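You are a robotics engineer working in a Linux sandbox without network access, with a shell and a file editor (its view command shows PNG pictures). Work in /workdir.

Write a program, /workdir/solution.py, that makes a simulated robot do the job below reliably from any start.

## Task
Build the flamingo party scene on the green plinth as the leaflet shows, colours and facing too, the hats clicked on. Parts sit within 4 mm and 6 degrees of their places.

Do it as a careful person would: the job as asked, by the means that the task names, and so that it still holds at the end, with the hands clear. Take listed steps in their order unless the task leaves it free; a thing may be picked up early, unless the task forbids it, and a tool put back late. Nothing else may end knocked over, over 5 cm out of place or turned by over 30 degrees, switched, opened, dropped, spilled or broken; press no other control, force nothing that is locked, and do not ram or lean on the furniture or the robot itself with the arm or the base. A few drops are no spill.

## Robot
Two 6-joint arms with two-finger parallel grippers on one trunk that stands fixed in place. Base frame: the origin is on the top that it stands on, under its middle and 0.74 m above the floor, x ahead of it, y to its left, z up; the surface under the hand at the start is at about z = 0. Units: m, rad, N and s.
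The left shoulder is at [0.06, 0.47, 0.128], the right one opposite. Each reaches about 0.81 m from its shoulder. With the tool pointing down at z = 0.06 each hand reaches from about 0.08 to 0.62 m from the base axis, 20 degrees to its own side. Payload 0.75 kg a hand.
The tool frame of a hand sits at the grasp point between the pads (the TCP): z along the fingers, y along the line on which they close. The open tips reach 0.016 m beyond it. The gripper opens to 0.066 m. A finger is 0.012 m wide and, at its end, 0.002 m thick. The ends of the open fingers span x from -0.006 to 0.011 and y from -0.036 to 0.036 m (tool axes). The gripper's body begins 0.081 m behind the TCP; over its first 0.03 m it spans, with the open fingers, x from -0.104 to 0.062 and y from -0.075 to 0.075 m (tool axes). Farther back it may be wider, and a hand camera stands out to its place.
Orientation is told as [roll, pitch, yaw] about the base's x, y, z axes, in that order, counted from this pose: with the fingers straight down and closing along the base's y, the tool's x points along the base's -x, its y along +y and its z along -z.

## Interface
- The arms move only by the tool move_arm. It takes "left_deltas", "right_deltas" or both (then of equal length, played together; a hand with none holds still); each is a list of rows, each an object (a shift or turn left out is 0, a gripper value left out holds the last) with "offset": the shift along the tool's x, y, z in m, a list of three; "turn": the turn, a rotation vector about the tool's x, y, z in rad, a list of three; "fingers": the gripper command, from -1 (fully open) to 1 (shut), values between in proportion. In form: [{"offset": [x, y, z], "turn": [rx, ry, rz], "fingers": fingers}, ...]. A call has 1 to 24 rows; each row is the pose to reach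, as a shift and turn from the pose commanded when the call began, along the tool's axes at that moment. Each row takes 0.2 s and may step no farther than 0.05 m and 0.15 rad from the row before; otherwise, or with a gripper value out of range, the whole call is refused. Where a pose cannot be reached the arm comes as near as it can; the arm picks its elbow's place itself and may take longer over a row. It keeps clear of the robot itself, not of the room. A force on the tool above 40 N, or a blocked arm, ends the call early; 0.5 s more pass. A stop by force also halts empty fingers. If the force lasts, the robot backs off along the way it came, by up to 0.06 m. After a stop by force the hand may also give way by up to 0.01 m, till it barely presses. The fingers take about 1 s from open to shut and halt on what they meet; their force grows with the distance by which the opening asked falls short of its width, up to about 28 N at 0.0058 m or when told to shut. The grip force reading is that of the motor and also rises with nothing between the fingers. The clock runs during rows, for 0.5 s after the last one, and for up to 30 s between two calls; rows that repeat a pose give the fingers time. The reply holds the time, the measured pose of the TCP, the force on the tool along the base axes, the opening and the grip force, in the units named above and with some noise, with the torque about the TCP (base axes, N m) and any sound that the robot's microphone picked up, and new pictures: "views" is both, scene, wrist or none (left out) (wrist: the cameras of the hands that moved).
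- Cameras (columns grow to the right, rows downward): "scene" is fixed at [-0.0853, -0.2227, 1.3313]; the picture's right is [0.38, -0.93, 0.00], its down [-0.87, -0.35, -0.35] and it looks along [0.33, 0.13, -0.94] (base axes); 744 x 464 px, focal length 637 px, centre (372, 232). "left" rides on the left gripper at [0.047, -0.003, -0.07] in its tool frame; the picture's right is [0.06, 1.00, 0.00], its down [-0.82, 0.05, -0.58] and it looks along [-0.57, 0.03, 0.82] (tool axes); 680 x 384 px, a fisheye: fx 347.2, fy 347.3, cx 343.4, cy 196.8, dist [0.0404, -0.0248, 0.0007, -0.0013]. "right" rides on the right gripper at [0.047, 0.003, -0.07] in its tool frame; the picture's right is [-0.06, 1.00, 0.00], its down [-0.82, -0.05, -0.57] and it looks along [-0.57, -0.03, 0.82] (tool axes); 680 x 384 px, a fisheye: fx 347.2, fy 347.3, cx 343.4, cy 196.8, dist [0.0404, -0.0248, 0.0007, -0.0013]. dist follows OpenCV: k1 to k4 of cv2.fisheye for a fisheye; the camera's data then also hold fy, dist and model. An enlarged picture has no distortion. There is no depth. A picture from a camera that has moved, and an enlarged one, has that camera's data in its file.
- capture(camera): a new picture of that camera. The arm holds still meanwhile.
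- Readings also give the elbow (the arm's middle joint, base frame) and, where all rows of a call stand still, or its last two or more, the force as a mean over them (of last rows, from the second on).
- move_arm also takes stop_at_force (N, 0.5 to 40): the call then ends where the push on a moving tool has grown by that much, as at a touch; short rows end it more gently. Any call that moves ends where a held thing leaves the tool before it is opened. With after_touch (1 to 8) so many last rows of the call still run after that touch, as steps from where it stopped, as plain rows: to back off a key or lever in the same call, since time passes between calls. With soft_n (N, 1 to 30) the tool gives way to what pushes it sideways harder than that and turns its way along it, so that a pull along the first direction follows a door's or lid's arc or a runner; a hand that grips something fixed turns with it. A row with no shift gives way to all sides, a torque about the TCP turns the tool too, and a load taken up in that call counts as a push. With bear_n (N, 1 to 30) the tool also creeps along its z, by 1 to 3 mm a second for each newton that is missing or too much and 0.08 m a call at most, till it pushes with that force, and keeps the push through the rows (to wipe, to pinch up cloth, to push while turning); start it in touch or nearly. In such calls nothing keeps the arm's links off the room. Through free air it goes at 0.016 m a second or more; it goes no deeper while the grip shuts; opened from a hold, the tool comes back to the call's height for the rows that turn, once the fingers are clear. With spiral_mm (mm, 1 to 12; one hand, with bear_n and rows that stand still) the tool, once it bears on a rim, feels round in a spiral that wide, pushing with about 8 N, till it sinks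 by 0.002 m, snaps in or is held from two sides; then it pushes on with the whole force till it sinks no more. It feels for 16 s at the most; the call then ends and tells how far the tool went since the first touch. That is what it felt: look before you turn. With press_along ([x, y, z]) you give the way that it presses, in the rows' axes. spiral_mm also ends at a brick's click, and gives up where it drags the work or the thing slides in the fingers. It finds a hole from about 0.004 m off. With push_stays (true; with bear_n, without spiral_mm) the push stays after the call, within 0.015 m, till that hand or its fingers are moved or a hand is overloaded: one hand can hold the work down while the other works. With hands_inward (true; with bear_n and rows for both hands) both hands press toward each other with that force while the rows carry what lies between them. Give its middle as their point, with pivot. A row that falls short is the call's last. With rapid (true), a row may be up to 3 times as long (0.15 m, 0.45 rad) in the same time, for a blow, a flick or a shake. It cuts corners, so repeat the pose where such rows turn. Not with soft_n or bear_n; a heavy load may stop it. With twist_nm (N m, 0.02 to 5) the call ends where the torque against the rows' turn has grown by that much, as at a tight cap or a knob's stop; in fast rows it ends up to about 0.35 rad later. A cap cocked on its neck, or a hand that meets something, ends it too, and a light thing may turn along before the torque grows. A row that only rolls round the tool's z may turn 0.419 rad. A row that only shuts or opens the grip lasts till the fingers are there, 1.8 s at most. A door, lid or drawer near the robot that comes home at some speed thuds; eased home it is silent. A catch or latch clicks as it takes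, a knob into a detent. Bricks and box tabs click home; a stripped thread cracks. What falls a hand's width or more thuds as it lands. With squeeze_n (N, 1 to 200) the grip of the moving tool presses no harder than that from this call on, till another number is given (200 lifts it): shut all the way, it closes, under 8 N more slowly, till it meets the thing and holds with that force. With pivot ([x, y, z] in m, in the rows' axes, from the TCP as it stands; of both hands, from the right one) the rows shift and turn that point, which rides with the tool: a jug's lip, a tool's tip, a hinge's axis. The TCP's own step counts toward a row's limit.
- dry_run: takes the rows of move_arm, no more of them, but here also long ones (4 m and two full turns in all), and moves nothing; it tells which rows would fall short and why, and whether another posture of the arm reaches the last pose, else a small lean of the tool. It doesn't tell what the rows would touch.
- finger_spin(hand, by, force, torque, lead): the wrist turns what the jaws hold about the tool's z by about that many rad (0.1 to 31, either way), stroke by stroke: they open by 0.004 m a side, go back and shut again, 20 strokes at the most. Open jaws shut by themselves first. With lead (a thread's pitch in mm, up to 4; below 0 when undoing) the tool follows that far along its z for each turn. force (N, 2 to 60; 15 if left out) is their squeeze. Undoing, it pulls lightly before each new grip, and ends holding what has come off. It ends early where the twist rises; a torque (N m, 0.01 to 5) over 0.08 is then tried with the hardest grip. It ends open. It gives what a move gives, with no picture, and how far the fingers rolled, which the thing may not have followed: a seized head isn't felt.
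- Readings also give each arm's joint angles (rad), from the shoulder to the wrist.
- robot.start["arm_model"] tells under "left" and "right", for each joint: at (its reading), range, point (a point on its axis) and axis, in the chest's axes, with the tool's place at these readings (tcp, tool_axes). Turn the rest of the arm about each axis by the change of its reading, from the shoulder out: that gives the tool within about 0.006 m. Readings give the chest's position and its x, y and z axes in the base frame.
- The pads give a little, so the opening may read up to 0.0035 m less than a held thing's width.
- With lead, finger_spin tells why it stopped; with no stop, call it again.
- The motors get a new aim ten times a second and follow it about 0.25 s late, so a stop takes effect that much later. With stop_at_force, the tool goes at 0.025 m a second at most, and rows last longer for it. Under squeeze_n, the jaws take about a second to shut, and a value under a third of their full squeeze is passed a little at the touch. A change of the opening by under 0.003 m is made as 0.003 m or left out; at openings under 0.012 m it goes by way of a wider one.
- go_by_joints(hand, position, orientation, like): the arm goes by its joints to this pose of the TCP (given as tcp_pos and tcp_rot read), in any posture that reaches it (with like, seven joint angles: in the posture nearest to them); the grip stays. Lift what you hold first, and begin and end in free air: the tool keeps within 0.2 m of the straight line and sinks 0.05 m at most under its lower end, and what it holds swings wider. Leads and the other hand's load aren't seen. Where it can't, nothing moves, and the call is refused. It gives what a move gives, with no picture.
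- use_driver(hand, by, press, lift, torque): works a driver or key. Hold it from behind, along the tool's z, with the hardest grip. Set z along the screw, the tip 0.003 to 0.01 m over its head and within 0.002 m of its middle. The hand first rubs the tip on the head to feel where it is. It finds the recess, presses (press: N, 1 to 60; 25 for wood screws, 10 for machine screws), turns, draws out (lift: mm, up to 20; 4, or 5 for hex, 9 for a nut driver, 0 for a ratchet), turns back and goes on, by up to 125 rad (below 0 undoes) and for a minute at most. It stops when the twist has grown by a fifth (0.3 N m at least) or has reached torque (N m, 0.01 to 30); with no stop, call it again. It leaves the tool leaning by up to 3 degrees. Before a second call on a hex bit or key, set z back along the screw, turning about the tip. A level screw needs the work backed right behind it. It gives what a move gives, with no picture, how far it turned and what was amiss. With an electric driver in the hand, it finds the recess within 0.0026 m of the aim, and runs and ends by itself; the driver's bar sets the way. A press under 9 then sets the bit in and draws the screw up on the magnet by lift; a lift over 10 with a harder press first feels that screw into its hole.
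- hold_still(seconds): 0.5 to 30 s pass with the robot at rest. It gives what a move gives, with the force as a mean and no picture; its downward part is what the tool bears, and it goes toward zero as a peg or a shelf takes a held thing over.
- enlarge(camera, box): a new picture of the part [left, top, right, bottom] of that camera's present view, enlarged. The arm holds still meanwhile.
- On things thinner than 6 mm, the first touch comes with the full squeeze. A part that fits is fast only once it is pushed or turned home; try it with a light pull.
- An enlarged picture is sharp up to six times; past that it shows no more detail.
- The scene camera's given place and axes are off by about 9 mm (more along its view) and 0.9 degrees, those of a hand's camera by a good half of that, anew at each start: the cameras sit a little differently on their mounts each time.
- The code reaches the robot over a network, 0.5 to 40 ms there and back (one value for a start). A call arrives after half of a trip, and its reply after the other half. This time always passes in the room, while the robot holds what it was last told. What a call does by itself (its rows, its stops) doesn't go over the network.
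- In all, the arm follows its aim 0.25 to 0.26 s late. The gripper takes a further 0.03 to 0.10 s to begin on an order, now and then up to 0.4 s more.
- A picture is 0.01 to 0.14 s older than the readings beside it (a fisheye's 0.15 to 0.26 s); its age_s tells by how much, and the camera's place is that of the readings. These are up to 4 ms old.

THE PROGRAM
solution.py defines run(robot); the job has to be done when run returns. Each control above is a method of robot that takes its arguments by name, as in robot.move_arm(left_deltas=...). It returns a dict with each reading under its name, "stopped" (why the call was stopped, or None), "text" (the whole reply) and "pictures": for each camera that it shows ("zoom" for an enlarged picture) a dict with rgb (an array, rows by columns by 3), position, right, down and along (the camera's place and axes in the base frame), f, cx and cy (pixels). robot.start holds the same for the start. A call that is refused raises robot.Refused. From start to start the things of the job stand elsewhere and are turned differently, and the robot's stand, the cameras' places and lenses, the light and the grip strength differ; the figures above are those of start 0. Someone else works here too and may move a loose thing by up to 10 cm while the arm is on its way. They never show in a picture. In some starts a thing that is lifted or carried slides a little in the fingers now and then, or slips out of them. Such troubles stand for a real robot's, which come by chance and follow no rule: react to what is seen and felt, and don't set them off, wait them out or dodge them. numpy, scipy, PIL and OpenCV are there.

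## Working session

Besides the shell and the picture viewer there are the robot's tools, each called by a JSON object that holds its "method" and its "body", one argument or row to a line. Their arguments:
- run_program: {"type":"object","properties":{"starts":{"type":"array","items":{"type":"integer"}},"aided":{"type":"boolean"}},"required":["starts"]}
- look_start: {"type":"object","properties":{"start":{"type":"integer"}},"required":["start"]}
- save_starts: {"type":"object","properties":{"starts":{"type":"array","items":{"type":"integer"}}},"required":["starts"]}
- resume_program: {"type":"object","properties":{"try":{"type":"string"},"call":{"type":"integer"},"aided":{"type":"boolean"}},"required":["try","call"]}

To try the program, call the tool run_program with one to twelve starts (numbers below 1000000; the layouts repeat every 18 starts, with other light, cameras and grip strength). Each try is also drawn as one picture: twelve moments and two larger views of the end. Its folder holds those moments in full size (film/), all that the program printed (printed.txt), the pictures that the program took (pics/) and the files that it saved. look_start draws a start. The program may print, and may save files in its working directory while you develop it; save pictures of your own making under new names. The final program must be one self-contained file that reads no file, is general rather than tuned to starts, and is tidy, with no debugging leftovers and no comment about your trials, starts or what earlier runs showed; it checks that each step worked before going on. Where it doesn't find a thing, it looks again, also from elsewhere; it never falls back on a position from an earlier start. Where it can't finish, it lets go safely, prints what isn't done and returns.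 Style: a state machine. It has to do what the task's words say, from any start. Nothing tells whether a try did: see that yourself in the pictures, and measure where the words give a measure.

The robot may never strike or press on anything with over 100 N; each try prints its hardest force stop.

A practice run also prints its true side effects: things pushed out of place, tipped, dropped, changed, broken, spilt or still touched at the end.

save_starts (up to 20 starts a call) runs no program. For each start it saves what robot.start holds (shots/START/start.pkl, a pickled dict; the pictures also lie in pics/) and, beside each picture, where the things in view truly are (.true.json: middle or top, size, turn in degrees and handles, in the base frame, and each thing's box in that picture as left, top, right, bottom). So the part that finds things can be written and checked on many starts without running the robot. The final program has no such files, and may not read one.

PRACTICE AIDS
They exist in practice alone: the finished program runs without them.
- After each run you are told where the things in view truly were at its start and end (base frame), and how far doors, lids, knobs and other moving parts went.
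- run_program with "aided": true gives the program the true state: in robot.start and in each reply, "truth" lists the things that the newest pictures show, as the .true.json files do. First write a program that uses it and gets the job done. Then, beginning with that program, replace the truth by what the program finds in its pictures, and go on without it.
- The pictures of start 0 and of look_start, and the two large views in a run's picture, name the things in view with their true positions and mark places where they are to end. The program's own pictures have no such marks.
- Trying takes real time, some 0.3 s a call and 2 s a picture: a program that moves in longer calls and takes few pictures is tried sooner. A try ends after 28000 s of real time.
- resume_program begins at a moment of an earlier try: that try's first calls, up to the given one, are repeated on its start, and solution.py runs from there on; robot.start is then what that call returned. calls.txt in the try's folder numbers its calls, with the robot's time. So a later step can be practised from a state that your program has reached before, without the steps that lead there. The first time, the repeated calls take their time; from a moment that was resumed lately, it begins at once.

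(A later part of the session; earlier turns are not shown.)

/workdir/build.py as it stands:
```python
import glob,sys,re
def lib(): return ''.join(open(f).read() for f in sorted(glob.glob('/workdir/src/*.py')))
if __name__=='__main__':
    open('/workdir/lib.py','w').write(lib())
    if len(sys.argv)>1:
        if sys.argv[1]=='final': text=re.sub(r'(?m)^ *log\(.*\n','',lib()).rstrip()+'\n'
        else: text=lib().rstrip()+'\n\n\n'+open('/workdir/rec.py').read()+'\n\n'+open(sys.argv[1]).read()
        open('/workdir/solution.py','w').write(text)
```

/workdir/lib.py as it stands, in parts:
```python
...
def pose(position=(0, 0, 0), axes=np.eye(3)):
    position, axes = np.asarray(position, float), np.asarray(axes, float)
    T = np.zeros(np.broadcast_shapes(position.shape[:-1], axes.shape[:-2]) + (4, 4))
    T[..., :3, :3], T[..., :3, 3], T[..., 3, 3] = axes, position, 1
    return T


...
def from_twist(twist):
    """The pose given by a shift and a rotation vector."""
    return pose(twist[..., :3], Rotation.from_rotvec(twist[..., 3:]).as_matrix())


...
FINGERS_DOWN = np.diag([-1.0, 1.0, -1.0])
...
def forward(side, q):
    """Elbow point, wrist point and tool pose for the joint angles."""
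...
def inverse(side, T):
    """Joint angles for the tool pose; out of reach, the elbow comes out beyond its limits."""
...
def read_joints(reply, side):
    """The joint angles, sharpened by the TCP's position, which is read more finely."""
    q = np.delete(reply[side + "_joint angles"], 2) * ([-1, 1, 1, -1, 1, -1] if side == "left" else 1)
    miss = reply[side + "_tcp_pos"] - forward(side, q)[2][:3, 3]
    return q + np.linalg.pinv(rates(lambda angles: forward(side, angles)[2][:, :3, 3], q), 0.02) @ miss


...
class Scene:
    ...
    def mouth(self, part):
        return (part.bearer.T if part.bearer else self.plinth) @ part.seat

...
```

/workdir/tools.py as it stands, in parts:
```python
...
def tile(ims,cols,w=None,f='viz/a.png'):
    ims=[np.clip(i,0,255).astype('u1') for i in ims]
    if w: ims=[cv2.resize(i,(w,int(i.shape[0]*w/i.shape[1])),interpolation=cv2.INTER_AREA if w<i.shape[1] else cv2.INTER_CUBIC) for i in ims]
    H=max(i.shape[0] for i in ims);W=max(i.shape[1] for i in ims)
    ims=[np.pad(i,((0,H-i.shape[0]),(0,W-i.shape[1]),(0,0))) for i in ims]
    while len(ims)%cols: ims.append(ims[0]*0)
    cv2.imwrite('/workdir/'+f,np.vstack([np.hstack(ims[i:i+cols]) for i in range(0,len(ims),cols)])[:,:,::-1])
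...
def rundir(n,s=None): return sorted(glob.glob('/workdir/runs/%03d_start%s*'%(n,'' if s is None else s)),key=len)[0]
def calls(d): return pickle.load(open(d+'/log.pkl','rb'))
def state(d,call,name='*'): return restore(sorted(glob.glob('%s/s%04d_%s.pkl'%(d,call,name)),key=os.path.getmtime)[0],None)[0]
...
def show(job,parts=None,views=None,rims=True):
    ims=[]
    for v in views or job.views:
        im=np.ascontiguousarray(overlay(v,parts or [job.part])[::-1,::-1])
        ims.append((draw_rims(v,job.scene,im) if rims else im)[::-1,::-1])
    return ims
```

```bash
cd /workdir && cat src/f_shapes.py src/g_seeing.py
```

```text
# ------------------------------------------------------------ the kit's parts
# A part's frame: origin in the middle of its foot, z up along it; flat parts lie in its yz plane.
# Measures are given in mm. The paint "own" stands for the part's colour.

@dataclass
class Piece:
    """A convex solid: its corners, its paint, and the obstacle that it makes."""
    corners: np.ndarray
    paint: str
    box: np.ndarray


def lathed(profile, paint="own", y=0):
    """A piece turned from (height, radius) pairs."""
    height, radius = np.array(profile).T * MM
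    rings = heading(np.arange(20) * 18 * DEG) * radius[:, None, None] + height[:, None, None] * Z + y * MM * Y
    length = np.ptp(height)
    rounding = min(radius.max() if length > 1.5 * radius.max() else 0.6 * radius.max(), length / 2)
    half = np.array([radius.max(), radius.max(), length / 2]) - rounding
    return Piece(rings.reshape(-1, 3), paint, box(pose((0, y * MM, height.min() + length / 2)), half, rounding))


def cut(outline, paint="own", thickness=4):
    """A piece cut from a board along an outline of (y, z) pairs."""
    outline = np.array(outline, "f4")
    corners = np.array([(x, *point) for x in (-thickness / 2, thickness / 2) for point in outline]) * MM
    middle, size, angle = cv2.minAreaRect(outline)
    T = pose(np.r_[0, middle] * MM) @ turn(0, angle * DEG)
    return Piece(corners, paint, box(T, np.r_[thickness, size] / 2 * MM))


def oblong(left, right, bottom, top):
    return [(left, bottom), (right, bottom), (right, top), (left, top)]


def oval(y, z, half_width, half_height):
    return heading(np.arange(24) * 15 * DEG)[:, :2] * (half_width, half_height) + (y, z)


def strip(a, b, width):
    side = unit(np.subtract(b, a)[::-1] * (1, -1)) * width / 2
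    return [a + side, b + side, b - side, a - side]


@dataclass
class Shape:
    kind: str
    pieces: list
    heart: tuple    # the middle of its thickest coloured stretch (y, z), and the radius there
    marks: list     # points that show a paint: position, the way that they face or 0, paint
    holds: list     # where the fingers may close: place (y, z), width, turn about z or None for any, cost
    turns: int      # how many turns about z leave it alike; 0 for all
    play: tuple     # how far off along x and y its foot still enters its seat
    depth: float = 14

    def __post_init__(self):
        self.girth, self.heart = self.heart[2] * MM, np.r_[0, self.heart[:2]] * MM
        self.depth, self.play = self.depth * MM, np.array(self.play) * MM
        self.boxes = np.vstack([piece.box for piece in self.pieces])
        self.corners = np.vstack([piece.corners for piece in self.pieces])
        self.starts = np.cumsum([len(piece.corners) for piece in self.pieces])[:-1]
        self.height = self.corners[:, 2].max()
        self.span = self.corners[self.corners[:, 2] < 0.5 * MM, 1].max()
        self.balls = np.vstack([balls_of(row) for row in self.boxes])
        self.mark_points, self.mark_normals = (np.array([np.broadcast_to(m[k], 3) for m in self.marks]) for k in (0, 1))
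        self.mark_points = self.mark_points * MM


def balls_of(row):
    """Balls (x, y, z, radius) that fill a rounded box."""
    radius = row[15] + row[12:15].min()
    core = row[12:15] - row[12:15].min()
    spacing = max(5 * MM, core.max() / 6)
    points = np.stack(combinations(*(np.linspace(-h, h, 1 + int(np.ceil(2 * h / spacing - 0.2))) * (h > 0.5 * MM)
                                     for h in core)), -1)
    return np.c_[points @ row[3:12].reshape(3, 3).T + row[:3], np.full(len(points), radius)]


def balloon(kind, length):
    neck = length - 28.5
    head = [(2, 2.5), (5.8, 6.4), (11.2, 9.3), (17.1, 10.3), (22.2, 9.6), (26.8, 6.4), (28.3, 2.5)]
    pieces = [lathed([(0, 1.45), (1.6, 2.5), (neck, 2.5)], "wood"), lathed([(neck, 3.4), (neck + 2, 2.4)]),
              lathed([(neck + height, radius) for height, radius in head])]
    marks = [((0, 0, neck + height), 0, "own") for height in (3, 7, 17, 25)]
    marks += [((0, 0, height), 0, "wood") for height in np.linspace(4, neck - 4, 5)]
    holds = [((0, neck + 17), 20.5, None, 0)] + [((0, height), 5, None, 2) for height in (neck - 10, neck - 22, 10)]
    return Shape(kind, pieces, (0, neck + 17, 10), marks, holds, 0, (1.1, 1.1))


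def flamingo(kind, legs, body, tail, neck, head, peg):
    pieces = [cut(oblong(-15, 15, 0, 15.5)), cut(oval(*body)), cut(tail), cut(oval(*head, 7, 7))]
    pieces += [cut(oblong(y - 2, y + 2, 15.5, body[1] - body[3] + 2)) for y in legs]
    pieces += [cut(strip(np.array(a), np.array(b), 7.5)) for a, b in zip(neck, neck[1:] + [head])]
    pieces += [cut(np.add([(5, -3), (13, -8), (14, -1), (5, 4)], head), None),
               lathed([(peg[1] - 8.5, 2), (peg[1] - 1.2, 2), (peg[1], 1)], "wood", peg[0])]
    spots = [(body[0] + 0.8 * body[2], body[1]), (body[0] - body[2], body[1] - 3), (body[0], body[1] - 0.75 * body[3]),
             *neck[1:], (head[0] - 3, head[1]), *((y, z) for y in legs for z in (25, 38))]
    holds = [(spot, 4, 90, cost) for spot, cost in ((body[:2], 0), (neck[1], 1.5), (head, 2))]
    return Shape(kind, pieces, (*body[:2], 8), [((0, *spot), 0, "own") for spot in spots], holds, 1, (0.4, 0.6))


def bunch():
    rounds = [(-15.5, 23.5), (-5.5, 22), (5.5, 22.5), (15.5, 23.5), (-8, 35), (8, 35)]
    pieces = [cut(oblong(-15, 15, 0, 16))] + [cut(oval(*middle, 8.6, 9)) for middle in rounds]
    marks = [((0, y, z), 0, "own") for y, z in ((-21, 23), (21, 23), (-10, 40), (10, 40), (0, 27), (-8, 18), (8, 18))]
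    return Shape("bunch", pieces, (0, 27, 8), marks, [((0, 31), 4, 90, 0), ((0, 23.5), 48, 0, 4)], 1, (0.4, 0.6))


def present():
    corners = [(x * a, y * b, 13.75 + z * c) for x, y, z in itertools.product((-1, 1), repeat=3)
               for a, b, c in np.array([8, 8, 13.75]) - 0.6 * (1 - np.eye(3))]
    pieces = [Piece(np.array(corners) * MM, "own", box(pose(14 * MM * Z), np.array([8, 8, 14]) * MM))]
    marks = [((0, 0, 28), Z, "white"), ((0, 0, 0), -Z, "own")]
    for normal in (X, Y, -X, -Y):
        marks += [(8 * normal + 23 * Z, normal, "white"), (8 * normal + 5 * Z, normal, "own")]
        marks += [(8 * normal + 5 * np.cross(normal, Z) + height * Z, normal, "own") for height in (3, 25)]
    return Shape("present", pieces, (0, 13, 8), marks, [((0, 22), 16, 0, 0), ((0, 22), 16, 90, 0)], 4, (0.75, 0.75))


def hat():
    pieces = [lathed([(0, 8), (9.4, 8)]), lathed([(9.4, 7.5), (14, 5.76)]), lathed([(14, 5.76), (25.5, 1.4)]),
              lathed([(25.3, 1.5), (26.7, 2.85), (29.1, 2.85), (31, 0.7)], "white")]
    marks = [((0, 0, height), 0, "own") for height in (1, 8, 15, 19, 22)] + [((0, 0, 28), 0, "white")]
    return Shape("hat", pieces, (0, 7, 7), marks, [((0, 5), 16, None, 0)], 0, (1.0, 1.0), 8)


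def backdrop():
    pieces = [cut(oblong(-50, 50, 0, 14), "beige"), cut(oblong(-65, 65, 14, 166), "beige")]
    marks = [((0, y, z), 0, "beige") for y in (-61, 0, 61) for z in (19, 100, 162)]
    return Shape("backdrop", pieces, (0, 90, 30), marks, [((y, 140), 4, 90, abs(y) / 20) for y in (-35, 0, 35)], 1, (0.4, 0.5))


@dataclass(eq=False)
class Part:
    colour: str
    shape: Shape
    seat: np.ndarray        # the mouth of its seat, on the plinth or on its bearer
    bearer: "Part" = None
    T: np.ndarray = None    # where it was last seen
    seated: bool = False
    lost_at: np.ndarray = None
    setbacks: int = 0

    def __str__(self):
        return f"{self.colour} {self.shape.kind}"

    @property
    def heart(self):
        return apply(self.T, self.shape.heart)[0]

    def lose(self):
        if self.T is not None:
            self.lost_at, self.T, self.seated = self.heart, None, False

    def paint(self, name):
        return self.colour if name == "own" else name


def kit():
    """The parts in the leaflet's order."""
    def seat(spot, angle=0):
        return pose((*spot[:2], 0)) @ turn(2, angle * DEG)

    short, tall = balloon("short balloon", 74), balloon("tall balloon", 113)
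    pegs = (15.5, 118), (14, 106)
    large = flamingo("flamingo", (-7, 3), (-2, 61, 21, 13), [(-30, 52), (-17, 53), (-20, 64)],
                     [(14, 66), (19, 78), (10, 92)], (15, 103), pegs[0])
    small = flamingo("flamingo", (-5, 4), (-2, 56, 18.5, 11), [(-25, 48), (-14, 49), (-17, 59)],
                     [(12, 60), (17, 70), (9, 82)], (13, 92), pegs[1])
    flamingos = [Part("pink", large, seat(SLOTS[3], 180)), Part("orange", small, seat(SLOTS[4]))]
    return ([Part(colour, present(), seat(slot)) for colour, slot in zip(("teal", "blue"), SLOTS[6:])]
            + [Part(colour, bunch(), seat(SLOTS[i])) for colour, i in (("pink", 2), ("yellow", 0), ("purple", 1))]
            + [Part(colour, short, seat(HOLES[i]))
               for colour, i in (("pink", 1), ("yellow", 2), ("orange", 0), ("purple", 3))]
            + flamingos
            + [Part(colour, hat(), pose(np.r_[0, peg] * MM), bearer)
               for colour, peg, bearer in zip(("yellow", "teal"), pegs, flamingos)]
            + [Part(colour, tall, seat(HOLES[i]))
               for colour, i in (("purple", 5), ("yellow", 4), ("orange", 6), ("pink", 7))]
            + [Part("beige", backdrop(), seat(SLOTS[5]))])


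# ------------------------------------------------------------- seeing the parts

def outline(shape, T, view, spacing):
    """Points on the shape's outline in the view, the way that it runs there, and their pieces."""
    corners = apply(T, shape.corners)
    pixels = view.project(corners).astype("f4")
    hulls = [cv2.convexHull(flat, returnPoints=False)[:, 0] + start
             for flat, start in zip(np.split(pixels, shape.starts), np.r_[0, shape.starts])]
    a, b = np.concatenate(hulls), np.concatenate([np.roll(hull, -1) for hull in hulls])
    owner = np.repeat(np.arange(len(hulls)), [len(hull) for hull in hulls])
    lengths = norm(pixels[b] - pixels[a], axis=1) + 1e-6
    normals = (pixels[b] - pixels[a])[:, ::-1] * [1, -1] / lengths[:, None]
    ends = np.cumsum(lengths)
    stations = np.arange(0, ends[-1], max(spacing, ends[-1] / 400))
    edge = np.searchsorted(ends, stations)
    share = ((ends[edge] - stations) / lengths[edge])[:, None]
    points = share * corners[a[edge]] + (1 - share) * corners[b[edge]]
    beside = share * pixels[a[edge]] + (1 - share) * pixels[b[edge]] + 1.5 * normals[edge]
    beyond = beside @ normals.T - np.sum(pixels[a] * normals, 1)
    free = (np.maximum.reduceat(beyond, np.flatnonzero(np.diff(owner, prepend=-1)), axis=1) > 0).all(1)
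    return points[free], unit(corners[b] - corners[a])[edge[free]], owner[edge[free]]


def find_edges(part, T, view, obstacles, reach):
    """Looks across the outline for the part's edges. Gives the outline's points, the normals of the
    planes of sight through them, how far along these the edges lie, how clear they are, and the count."""
    size = view.pixel_size(apply(T, part.shape.heart)[0])
    points, tangents, owner = outline(part.shape, T, view, max(1.2 * MM / size, 2.5))
    wanted = np.array([bit(part.paint(p.paint)) if p.paint else 0 for p in part.shape.pieces])[owner]
    rays = unit(points - view.eye)
    planes = unit(np.cross(tangents, rays))
    keep = (wanted > 0) & view.sees(points - 3 * MM * rays, obstacles)
    points, tangents, planes, wanted = points[keep], tangents[keep], planes[keep], wanted[keep]
    pixels, normals = image_normals(view, points, tangents, planes)
    scale = np.sum((view.project(points + 1e-4 * planes) - pixels) * normals, 1) / 1e-4
    reach = int(np.clip(np.ceil(reach / size), 2, 30))
    steps, colours = scan_lines(view, pixels, normals, reach)
    slope = 2 * norm(ndimage.gaussian_filter1d(colours, 1.5, axis=1, order=1), axis=2)
    painted = paints_of(colours) & wanted[:, None] > 0
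    within, without = np.roll(painted, 3, 1) | np.roll(painted, 5, 1), np.roll(painted, -4, 1)
    score = np.sqrt(slope) * within * np.where(without, 0.25, 1) * np.exp(-0.5 * (steps / reach) ** 2)
    score *= (slope >= np.roll(slope, 1, 1)) & (slope >= np.roll(slope, -1, 1)) & (slope > 4)
    shift, i, _ = strongest(steps, slope, score)
    n = np.arange(len(i))
    good = score[n, i] > np.where(wanted & (bit("wood") | bit("beige")), 0.3, 1.5)
    clarity = np.where(without[n, i], np.minimum(slope[n, i] / 20, 1), 1)
    return points[good], planes[good], (shift / scale)[good], clarity[good], len(points)


@dataclass
class Fit:
    T: np.ndarray
    doubt: np.ndarray   # covariance of a shift and a turn about the part's heart, in base axes
    support: float      # the share of the outline that lies on edges
    shifts: np.ndarray  # how far off the part appears in each view


def fit_outline(part, T, views, obstacles, reaches=(5, 3, 1.5), slack=(6 * MM, 0.15)):
    """Moves the part till its outline lies on the views' edges. Each view may be off by its play."""
    prior = np.diag(np.repeat(slack, 3) ** -2.0)
    moved_by, view_shifts = np.zeros(6), np.zeros((len(views), 3))
    for reach in reaches:
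        pivot = apply(T, part.shape.heart)[0]
        found = [find_edges(part, shifted(T, shift), view, obstacles, reach * MM)
                 for view, shift in zip(views, view_shifts)]
        which = np.repeat(np.arange(len(views)), [len(f[0]) for f in found])
        points, planes, distances, clarity = (np.concatenate([f[k] for f in found]) for k in range(4))
        noise = np.array([0.15 * MM + 0.5 * view.pixel_size(pivot) for view in views])[which]
        J = np.zeros((len(points), len(views) + 2, 3))
        J[:, 0], J[:, 1] = planes, np.cross(points - pivot, planes)
        J[np.arange(len(points)), which + 2] = planes
        J = J.reshape(len(points), 3 * len(views) + 6)
        stiffness = block_diag(prior, *(np.eye(3) / view.play ** 2 for view in views))
        now, step = np.r_[moved_by, view_shifts.ravel()], np.zeros(J.shape[1])
        for leniency in (0.5, 0.25, 0.12, 0.06, 0.0):
            spread = noise + leniency * reach * MM
            weights = 0.3 * clarity / (noise ** 2 * (1 + ((distances - J @ step) / spread) ** 2) ** 2)
            information = (J.T * weights) @ J + stiffness
            step = np.linalg.solve(information, J.T @ (weights * distances) - stiffness @ now)
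        T = pose(pivot) @ from_twist(step[:6]) @ pose(-pivot) @ T
        moved_by, view_shifts = moved_by + step[:6], view_shifts + step[6:].reshape(-1, 3)
    on_edges = clarity @ (np.abs(distances - J @ step) < 2 * noise)
    return Fit(T, inv(information)[:6, :6], on_edges / (10 + sum(f[4] for f in found)), view_shifts)


def likeness(part, poses, views, obstacles):
    """For each pose, the share of the part's marks that show their paint."""
    shape = part.shape
    points, normals = apply(poses, shape.mark_points), shape.mark_normals @ np.swapaxes(poses[..., :3, :3], -1, -2)
    wanted = np.array([bit(part.paint(mark[2])) for mark in shape.marks])
    hits, looks = 0.5, 1.0
    for view in views:
        facing = np.sum(normals * unit(view.eye - points), -1)
        shown = ((facing > 0.35) | (facing == 0)) & view.sees(points, obstacles)
        hits = hits + (shown & (view.lookup(points, view.paints) & wanted > 0)).sum(-1)
        looks = looks + shown.sum(-1)
    return hits / looks


def find_spots(colour, views, obstacles):
    """The middles of thick things of the colour, the thickest first."""
    points, depths = [np.zeros((0, 3))], []
    for view in views:
        ribbon = int(view.lens["f"] / (34 if colour in ("teal", "blue") else 70)) | 1
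        mask = cv2.medianBlur((view.paints & bit(colour) > 0).astype("u1"), 3)
        mask = cv2.morphologyEx(mask, cv2.MORPH_CLOSE, np.ones((ribbon, ribbon)))
        cv2.drawContours(mask, cv2.findContours(mask, cv2.RETR_EXTERNAL, cv2.CHAIN_APPROX_SIMPLE)[0], -1, 1, -1)
        depth = cv2.GaussianBlur(cv2.distanceTransform(mask, cv2.DIST_L2, 3), (5, 5), 0)
        depths.append(depth)
        peaks = ((depth > 2) & (depth == cv2.dilate(depth, np.ones((15, 15))))).astype("u1")
        for pixel in cv2.connectedComponentsWithStats(peaks)[3][1:]:
            line = view.at_height(pixel, np.arange(0.004, 0.135, 0.002)[:, None])
            radius = depth[int(pixel[1]), int(pixel[0])] * view.pixel_size(line)
            points.append(line[(radius > 2.5 * MM) & (radius < 16 * MM) & (norm(line - view.eye, axis=1) < 0.6)])
    points = np.concatenate(points)
    points = points[gaps(obstacles, points) > 1 * MM]

    def thickness(places):
        total, seen, count = 0.0, 0, 0.5
        for view, depth in zip(views, depths):
            shown = view.covers(places) & (norm(places - view.eye, axis=-1) < 0.55)
            radius = np.minimum(view.lookup(places, depth) * view.pixel_size(places), 11 * MM) * shown
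            total, seen, count = total + radius, seen + (radius > 1.5 * MM), count + shown
        return total / count * (seen >= 2)

    spots, scores = [], thickness(points)
    nudges = np.stack(combinations(*[np.arange(-4, 5, 2) * MM] * 3), -1)
    while len(spots) < 12 and scores.max(initial=0) > 1.8 * MM:
        start = points[scores.argmax()]
        around = thickness(start + nudges)
        weights = np.maximum(around - 0.85 * around.max(), 0)
        spots.append(start + weights @ nudges / weights.sum())
        scores[norm(points - start, axis=1) < 19 * MM] = 0
    return spots


def resting_poses(shape, spot):
    """The ways that a part may stand or lie with its heart at the spot."""
    if shape.turns == 0:
        count = 72 if shape.height > 0.05 else 24
        yaw, lean, roll = combinations(np.arange(count) * 360 / count, (60, 72, 82, 92, 103), 0)
        yaw, lean, roll = np.r_[0, yaw], np.r_[0, lean], np.r_[0, roll]
    else:
        ways = ((0, 0), (180, 0), (90, 0)) if shape.turns == 4 else ((0, 0), (90, 0), (-90, 0), (65, 0), (-65, 0))
        yaw, way = combinations(np.arange(0, 360, 10), np.arange(len(ways)))
        lean, roll = np.array(ways)[way].T
    return pose(spot) @ turn(2, yaw * DEG) @ turn(1, lean * DEG) @ turn(2, roll * DEG) @ pose(-shape.heart)


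def shows_text(T, views):
    """Whether the backdrop's front, at the pose T, has the lettering on it."""
    y, z = combinations(np.arange(-34, 35), np.arange(137, 157))
    patch = apply(T, np.c_[0 * y - 2, y, z] * MM)
    facing = [view for view in views if view.covers(patch).all()]
    if not facing:
        return True
    view = max(facing, key=lambda v: abs(unit(v.eye - patch[0]) @ T[:3, 0]) / v.pixel_size(patch[0]))
    dark, usual = np.percentile(view.sample(view.project(patch))[:, 1], (4, 70))
    return (dark < 0.82 * usual) == ((view.eye - patch[0]) @ T[:3, 0] < 0)
```

```bash
cd /workdir
cat > dyn.py <<'E'
from tools import *
def track(d,side):
    """per move call: (index, tag, list of aims, reading before, reading after, reply)"""
    L=calls(d);aim=None;out=[];prev=None
    for i,(n,k,o,t) in enumerate(L,1):
        if n=='go_by_joints' and k['hand']==side:
            R=Rotation.from_euler('xyz',k['orientation']).as_matrix()@FINGERS_DOWN;aim=pose(k['position'],R)
        if n=='move_arm' and side+'_deltas' in k and aim is not None and 'offset' in k[side+'_deltas'][0]:
            rows=np.array([r['offset']+r['turn'] for r in k[side+'_deltas']]);Ts=aim@from_twist(rows);a0=inverse(side,aim);aim=Ts[-1]
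            out.append((i,t,np.r_[[a0],inverse(side,Ts)],prev,read_joints(o,side),o))
        if side+'_tcp_pos' in o: prev=read_joints(o,side)
    return out
if __name__=='__main__':
    d=rundir(int(sys.argv[1]),int(sys.argv[2]));side=sys.argv[3];lo,hi=int(sys.argv[4]),int(sys.argv[5])
    np.set_printoptions(precision=1,suppress=True,linewidth=250,formatter={'float':lambda x:'%5.1f'%x})
    first=True
    for i,t,A,b,a,o in track(d,side):
        if lo<=i<=hi:
            if first: ref=a;print(a);first=False
            up=A[:,1].argmin()
            print(i,len(A)-1,'aim',1000*(A[-1]-ref),'top',1000*(A[up]-ref)[[1,2]],'read',1000*(a-ref),'lag',1000*(A[-1]-a),'z %.1f'%(1000*forward(side,a)[2][2,3]),'F',o[side+'_ft_force'])
E
python3 dyn.py 21 0 left 156 177; python3 dyn.py 21 0 right 770 784
```

```text
[ -1.1   0.7   1.0  -0.0   1.2   0.5]
156 5 aim [ -0.9  -5.8  -7.6  -0.8  -1.4  -2.5] top [-36.2  35.6] read [  0.0   0.0   0.0   0.0   0.0   0.0] lag [ -0.9  -5.8  -7.6  -0.8  -1.4  -2.5] z 58.3 F [-4.0, 8.0, 1.2]
157 5 aim [ -1.6  -6.6  -9.8  -0.5  -0.5  -4.3] top [-50.7 -14.1] read [ -0.3  -0.7  -1.3  -0.1   0.0   0.0] lag [ -1.3  -5.9  -8.5  -0.4  -0.6  -4.3] z 59.1 F [-1.5, 4.5, 2.2]
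158 5 aim [ -2.1  -7.3 -10.8  -0.2  -0.2  -6.1] top [-50.1 -14.8] read [ -0.5  -0.5  -3.1  -0.2   3.2  -8.0] lag [ -1.7  -6.8  -7.8  -0.1  -3.4   1.9] z 59.5 F [-1.5, 6.8, 1.5]
159 5 aim [ -2.3  -6.8 -13.5  -0.6   1.2  -3.6] top [-48.7 -18.7] read [ -0.4   2.4  -7.7  -2.1   5.6  -3.0] lag [ -1.9  -9.1  -5.9   1.6  -4.4  -0.6] z 59.3 F [-2.2, 3.9, 1.7]
160 5 aim [ -0.4   8.7 -14.2  -2.1   5.7  -2.8] top [ -6.8 -13.5] read [ -0.0  13.8  -8.6  -2.0   6.5  -3.0] lag [ -0.4  -5.1  -5.6  -0.1  -0.8   0.2] z 53.0 F [-4.0, 8.0, 0.9]
161 5 aim [ -1.7  -7.1 -14.9  -0.7   1.9  -2.7] top [-47.9 -14.7] read [ -2.1   8.6  -8.3   1.6   2.4  -7.0] lag [  0.4 -15.7  -6.6  -2.3  -0.5   4.3] z 56.0 F [3.5, -6.6, 2.8]
162 5 aim [ -1.2 -12.4 -12.7  -1.0   1.0  -0.9] top [-49.1  -9.9] read [ -2.1   4.2  -6.8  -0.3   0.6   0.0] lag [  0.8 -16.6  -5.9  -0.7   0.4  -0.9] z 58.1 F [-5.9, 14.1, -1.7]
163 5 aim [ -0.6 -18.3  -9.8  -0.8  -0.4  -2.2] top [-50.7  -5.3] read [ -2.1   3.4  -3.7  -0.4  -0.8  -3.0] lag [  1.5 -21.7  -6.1  -0.5   0.4   0.8] z 57.6 F [4.1, -9.6, 2.3]
164 5 aim [  0.2 -29.4  -8.6  -0.9  -0.9  -1.8] top [-51.4  -6.5] read [ -0.3   1.8  -0.8  -0.1   0.8  -1.0] lag [  0.5 -31.3  -7.8  -0.8  -1.7  -0.8] z 57.5 F [3.1, -5.4, -0.4]
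165 5 aim [ -0.0 -38.8 -11.3  -0.7   0.3  -2.9] top [-49.9 -16.6] read [ -0.6   0.6  -2.7  -0.2   1.4  -1.0] lag [  0.6 -39.4  -8.6  -0.5  -1.2  -1.9] z 58.8 F [0.8, -1.3, -3.6]
166 5 aim [ -0.6 -24.3  -9.2  -0.2   1.5  -0.9] top [-38.8  -9.2] read [  0.3   0.3  -2.7  -1.9   1.1  -1.0] lag [ -0.9 -24.6  -6.5   1.7   0.4   0.1] z 59.0 F [0.7, -3.9, 0.2]
167 5 aim [ -0.3 -43.1 -15.0  -0.5   1.8  -4.1] top [-47.9 -21.5] read [ -0.5  -0.5 -15.1  -0.2   8.1  -1.0] lag [  0.2 -42.6   0.1  -0.3  -6.3  -3.1] z 63.3 F [0.8, -1.7, -3.0]
168 5 aim [ -0.5 -35.0 -12.4  -0.3   0.5  -5.3] top [-49.3  -5.9] read [ -0.6  -1.0 -10.5  -0.2   3.0  -5.0] lag [  0.1 -34.0  -1.9  -0.1  -2.5  -0.3] z 62.2 F [5.3, -11.1, 0.1]
169 5 aim [ -0.6 -30.9  -9.7  -0.5  -0.6  -4.1] top [-50.8  -3.2] read [  0.5  -1.1 -10.0  -1.8   6.6  -5.0] lag [ -1.1 -29.7   0.3   1.3  -7.2   0.9] z 62.0 F [4.8, -11.2, 0.7]
170 5 aim [ -0.8 -25.3 -10.7  -0.7  -0.0  -2.7] top [-50.2  -4.2] read [  0.2  -1.7  -7.5  -1.9   1.3   2.0] lag [ -1.0 -23.6  -3.2   1.2  -1.4  -4.7] z 61.7 F [-1.3, 1.9, -0.5]
171 5 aim [ -1.2 -22.5  -8.7  -0.4  -1.1  -4.8] top [-51.3  -2.2] read [ -0.0  -1.7  -6.9  -2.0   4.9  -7.0] lag [ -1.1 -20.8  -1.8   1.6  -6.0   2.2] z 61.4 F [1.6, -2.4, 0.6]
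172 5 aim [ -1.0 -18.4 -11.0  -0.8   0.2  -2.1] top [-50.0  -7.9] read [ -0.3  -1.6  -6.7   1.9   1.1  -3.0] lag [ -0.7 -16.8  -4.3  -2.7  -0.9   0.9] z 61.4 F [3.3, -5.9, 2.7]
173 5 aim [ -1.7 -16.3  -9.8  -0.7  -0.4  -2.7] top [-50.7  -5.4] read [ -1.1  -2.0  -6.7   1.7   3.3  -5.0] lag [ -0.6 -14.3  -3.1  -2.4  -3.7   2.3] z 61.5 F [0.0, 0.8, 2.1]
174 5 aim [ -1.1   2.9 -13.2   1.7   3.4  -4.8] top [-16.3 -13.2] read [ -0.4   9.8  -7.2   0.2   6.9  -5.0] lag [ -0.6  -6.9  -6.0   1.5  -3.5   0.2] z 54.8 F [-5.7, 11.3, 0.4]
175 5 aim [ -3.0 -16.0  -7.7  -0.7  -1.4  -3.3] top [-51.9  -1.2] read [ -1.7   9.8  -7.3  -0.2   2.8  -3.0] lag [ -1.3 -25.8  -0.3  -0.4  -4.2  -0.3] z 55.0 F [4.6, -8.8, 2.5]
176 5 aim [ -3.1 -34.9  -5.9  -0.6  -2.3  -3.8] top [-52.8   0.6] read [ -1.8   3.1  -6.9  -0.3   3.0  -3.0] lag [ -1.3 -38.0   1.0  -0.3  -5.3  -0.8] z 58.7 F [5.9, -12.1, 0.8]
177 5 aim [ -1.8 -20.5 -13.4  -0.3   3.1  -2.8] top [-34.9  -5.9] read [ -2.2   1.7  -8.9  -0.4  10.6  -3.0] lag [  0.4 -22.2  -4.5   0.1  -7.5   0.2] z 59.9 F [-5.3, 12.9, -2.4]
[  1.0   0.6   1.0   0.0   1.2   0.0]
770 5 aim [ -3.1 -10.1  -5.4   2.7  -4.4  -1.1] top [-56.4   1.1] read [  0.0   0.0   0.0   0.0   0.0   0.0] lag [ -3.1 -10.1  -5.4   2.7  -4.4  -1.1] z 135.5 F [-6.9, -9.4, -1.4]
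771 5 aim [ -4.0 -11.5  -9.3   2.6  -2.7  -0.9] top [-54.2 -12.8] read [ -1.1  -1.5  -1.5   1.7  -3.7  -2.0] lag [ -2.9 -10.1  -7.7   1.0   1.0   1.1] z 137.2 F [-4.8, -7.3, -1.7]
772 5 aim [ -4.6 -14.8  -7.5   2.3  -3.5  -0.0] top [-55.2  -6.7] read [ -2.1  -1.7   0.3   3.7  -5.8   2.0] lag [ -2.6 -13.1  -7.8  -1.3   2.3  -2.0] z 136.8 F [2.1, 2.7, 2.7]
773 5 aim [ -5.7 -18.7  -5.3   3.1  -4.4  -2.4] top [-56.5  -4.1] read [ -2.4  -3.6   1.8   3.6  -3.3   0.0] lag [ -3.3 -15.1  -7.1  -0.4  -1.1  -2.4] z 137.2 F [1.7, 3.0, 3.5]
774 5 aim [ -2.4  -6.3  -4.7   3.6  -3.2   0.2] top [-18.7  -5.3] read [ -2.5   0.8   1.6   3.5  -3.7   0.0] lag [  0.1  -7.0  -6.3   0.0   0.4   0.2] z 134.7 F [-2.8, -5.0, 0.5]
775 5 aim [ -6.8 -20.9  -8.6   3.7  -3.0  -3.9] top [-54.6 -13.4] read [ -4.8  -0.4  -1.2   2.1   1.2  -2.0] lag [ -2.1 -20.5  -7.4   1.6  -4.1  -1.9] z 136.1 F [-1.5, -3.1, -0.5]
776 5 aim [ -6.0 -31.4 -13.2   3.5  -1.0  -3.3] top [-51.9 -19.7] read [ -4.8  -0.8 -10.1   4.1   6.4  -2.0] lag [ -1.2 -30.5  -3.1  -0.6  -7.4  -1.3] z 139.3 F [-5.2, -9.3, -5.0]
777 5 aim [ -4.8 -15.4 -16.6   4.1   6.5  -1.8] top [-31.4 -13.2] read [ -4.3  -1.3 -10.2   3.6   4.5  -2.0] lag [ -0.5 -14.1  -6.5   0.5   1.9   0.2] z 139.7 F [3.1, 5.0, 3.2]
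778 5 aim [ -5.2 -30.8 -17.6   3.3   0.9  -2.9] top [-49.4 -18.8] read [ -4.3  -1.3 -10.5  -0.4   3.2  -2.0] lag [ -0.9 -29.6  -7.1   3.7  -2.3  -0.9] z 139.9 F [-1.8, -4.5, -2.6]
779 5 aim [ -3.6 -31.2 -16.8   2.8   0.5  -1.3] top [-49.9 -16.4] read [ -3.4  -2.5 -10.3  -0.1   4.0   0.0] lag [ -0.2 -28.6  -6.5   2.9  -3.5  -1.3] z 140.5 F [-0.8, -2.9, -3.5]
780 5 aim [ -2.8 -28.8 -17.1   2.7   0.6  -1.0] top [-49.7 -17.5] read [ -2.1  -2.0 -11.7   1.6   3.3   0.0] lag [ -0.6 -26.7  -5.3   1.0  -2.7  -1.0] z 140.8 F [-2.6, -4.8, -3.3]
781 5 aim [ -2.1 -10.2 -18.2   1.6   3.4   0.2] top [-28.8 -18.2] read [ -1.9  -2.0 -11.8   1.7   5.2   0.0] lag [ -0.2  -8.2  -6.4  -0.1  -1.7   0.2] z 140.7 F [-7.0, -10.2, -1.9]
782 5 aim [ -3.5 -28.1 -12.5   3.0  -1.3  -1.9] top [-52.3  -6.0] read [ -2.1  -2.2  -8.5  -0.3  -1.2   0.0] lag [ -1.4 -25.9  -4.1   3.3  -0.1  -1.9] z 140.0 F [2.1, 4.0, 1.5]
783 5 aim [ -3.5 -30.6  -7.5   3.0  -3.5  -1.9] top [-55.2  -1.0] read [ -1.7  -2.9  -1.6  -1.2  -4.1   0.0] lag [ -1.8 -27.6  -5.9   4.2   0.6  -1.9] z 138.1 F [1.1, -0.3, -0.9]
784 5 aim [ -1.7 -16.6  -8.1  -1.2  -4.0   0.2] top [-30.6  -7.5] read [ -1.8  -3.0  -1.7  -3.3  -6.1   0.0] lag [  0.1 -13.6  -6.4   2.0   2.1   0.2] z 138.3 F [-2.4, -3.9, -0.9]
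```

```bash
cd /workdir && export OMP_NUM_THREADS=1 OPENBLAS_NUM_THREADS=1 && cat > v1.py <<'E'
from tools import *
d=rundir(21,4);ims=[]
for c in (180,210,250):
    job=state(d,c,'insert');ims+=show(job)
    print([ (np.round(1000*(v.eye-job.scene.mouth(job.part)[:3,3])),round(v.lens['f'])) for v in job.views])
tile(ims,3 if 0 else 2,w=680) if 0 else tile([ims[i] for i in (0,2,4,1,3,5)],3,w=640)
E
python3 v1.py
```

```text
[(array([162., -92.,  79.]), 1597), (array([   2., -224.,  143.]), 1924)]
[(array([   2., -225.,  142.]), 1936), (array([161., -92.,  78.]), 1564)]
[(array([162., -91.,  77.]), 1564), (array([   3., -224.,  144.]), 1927)]
```

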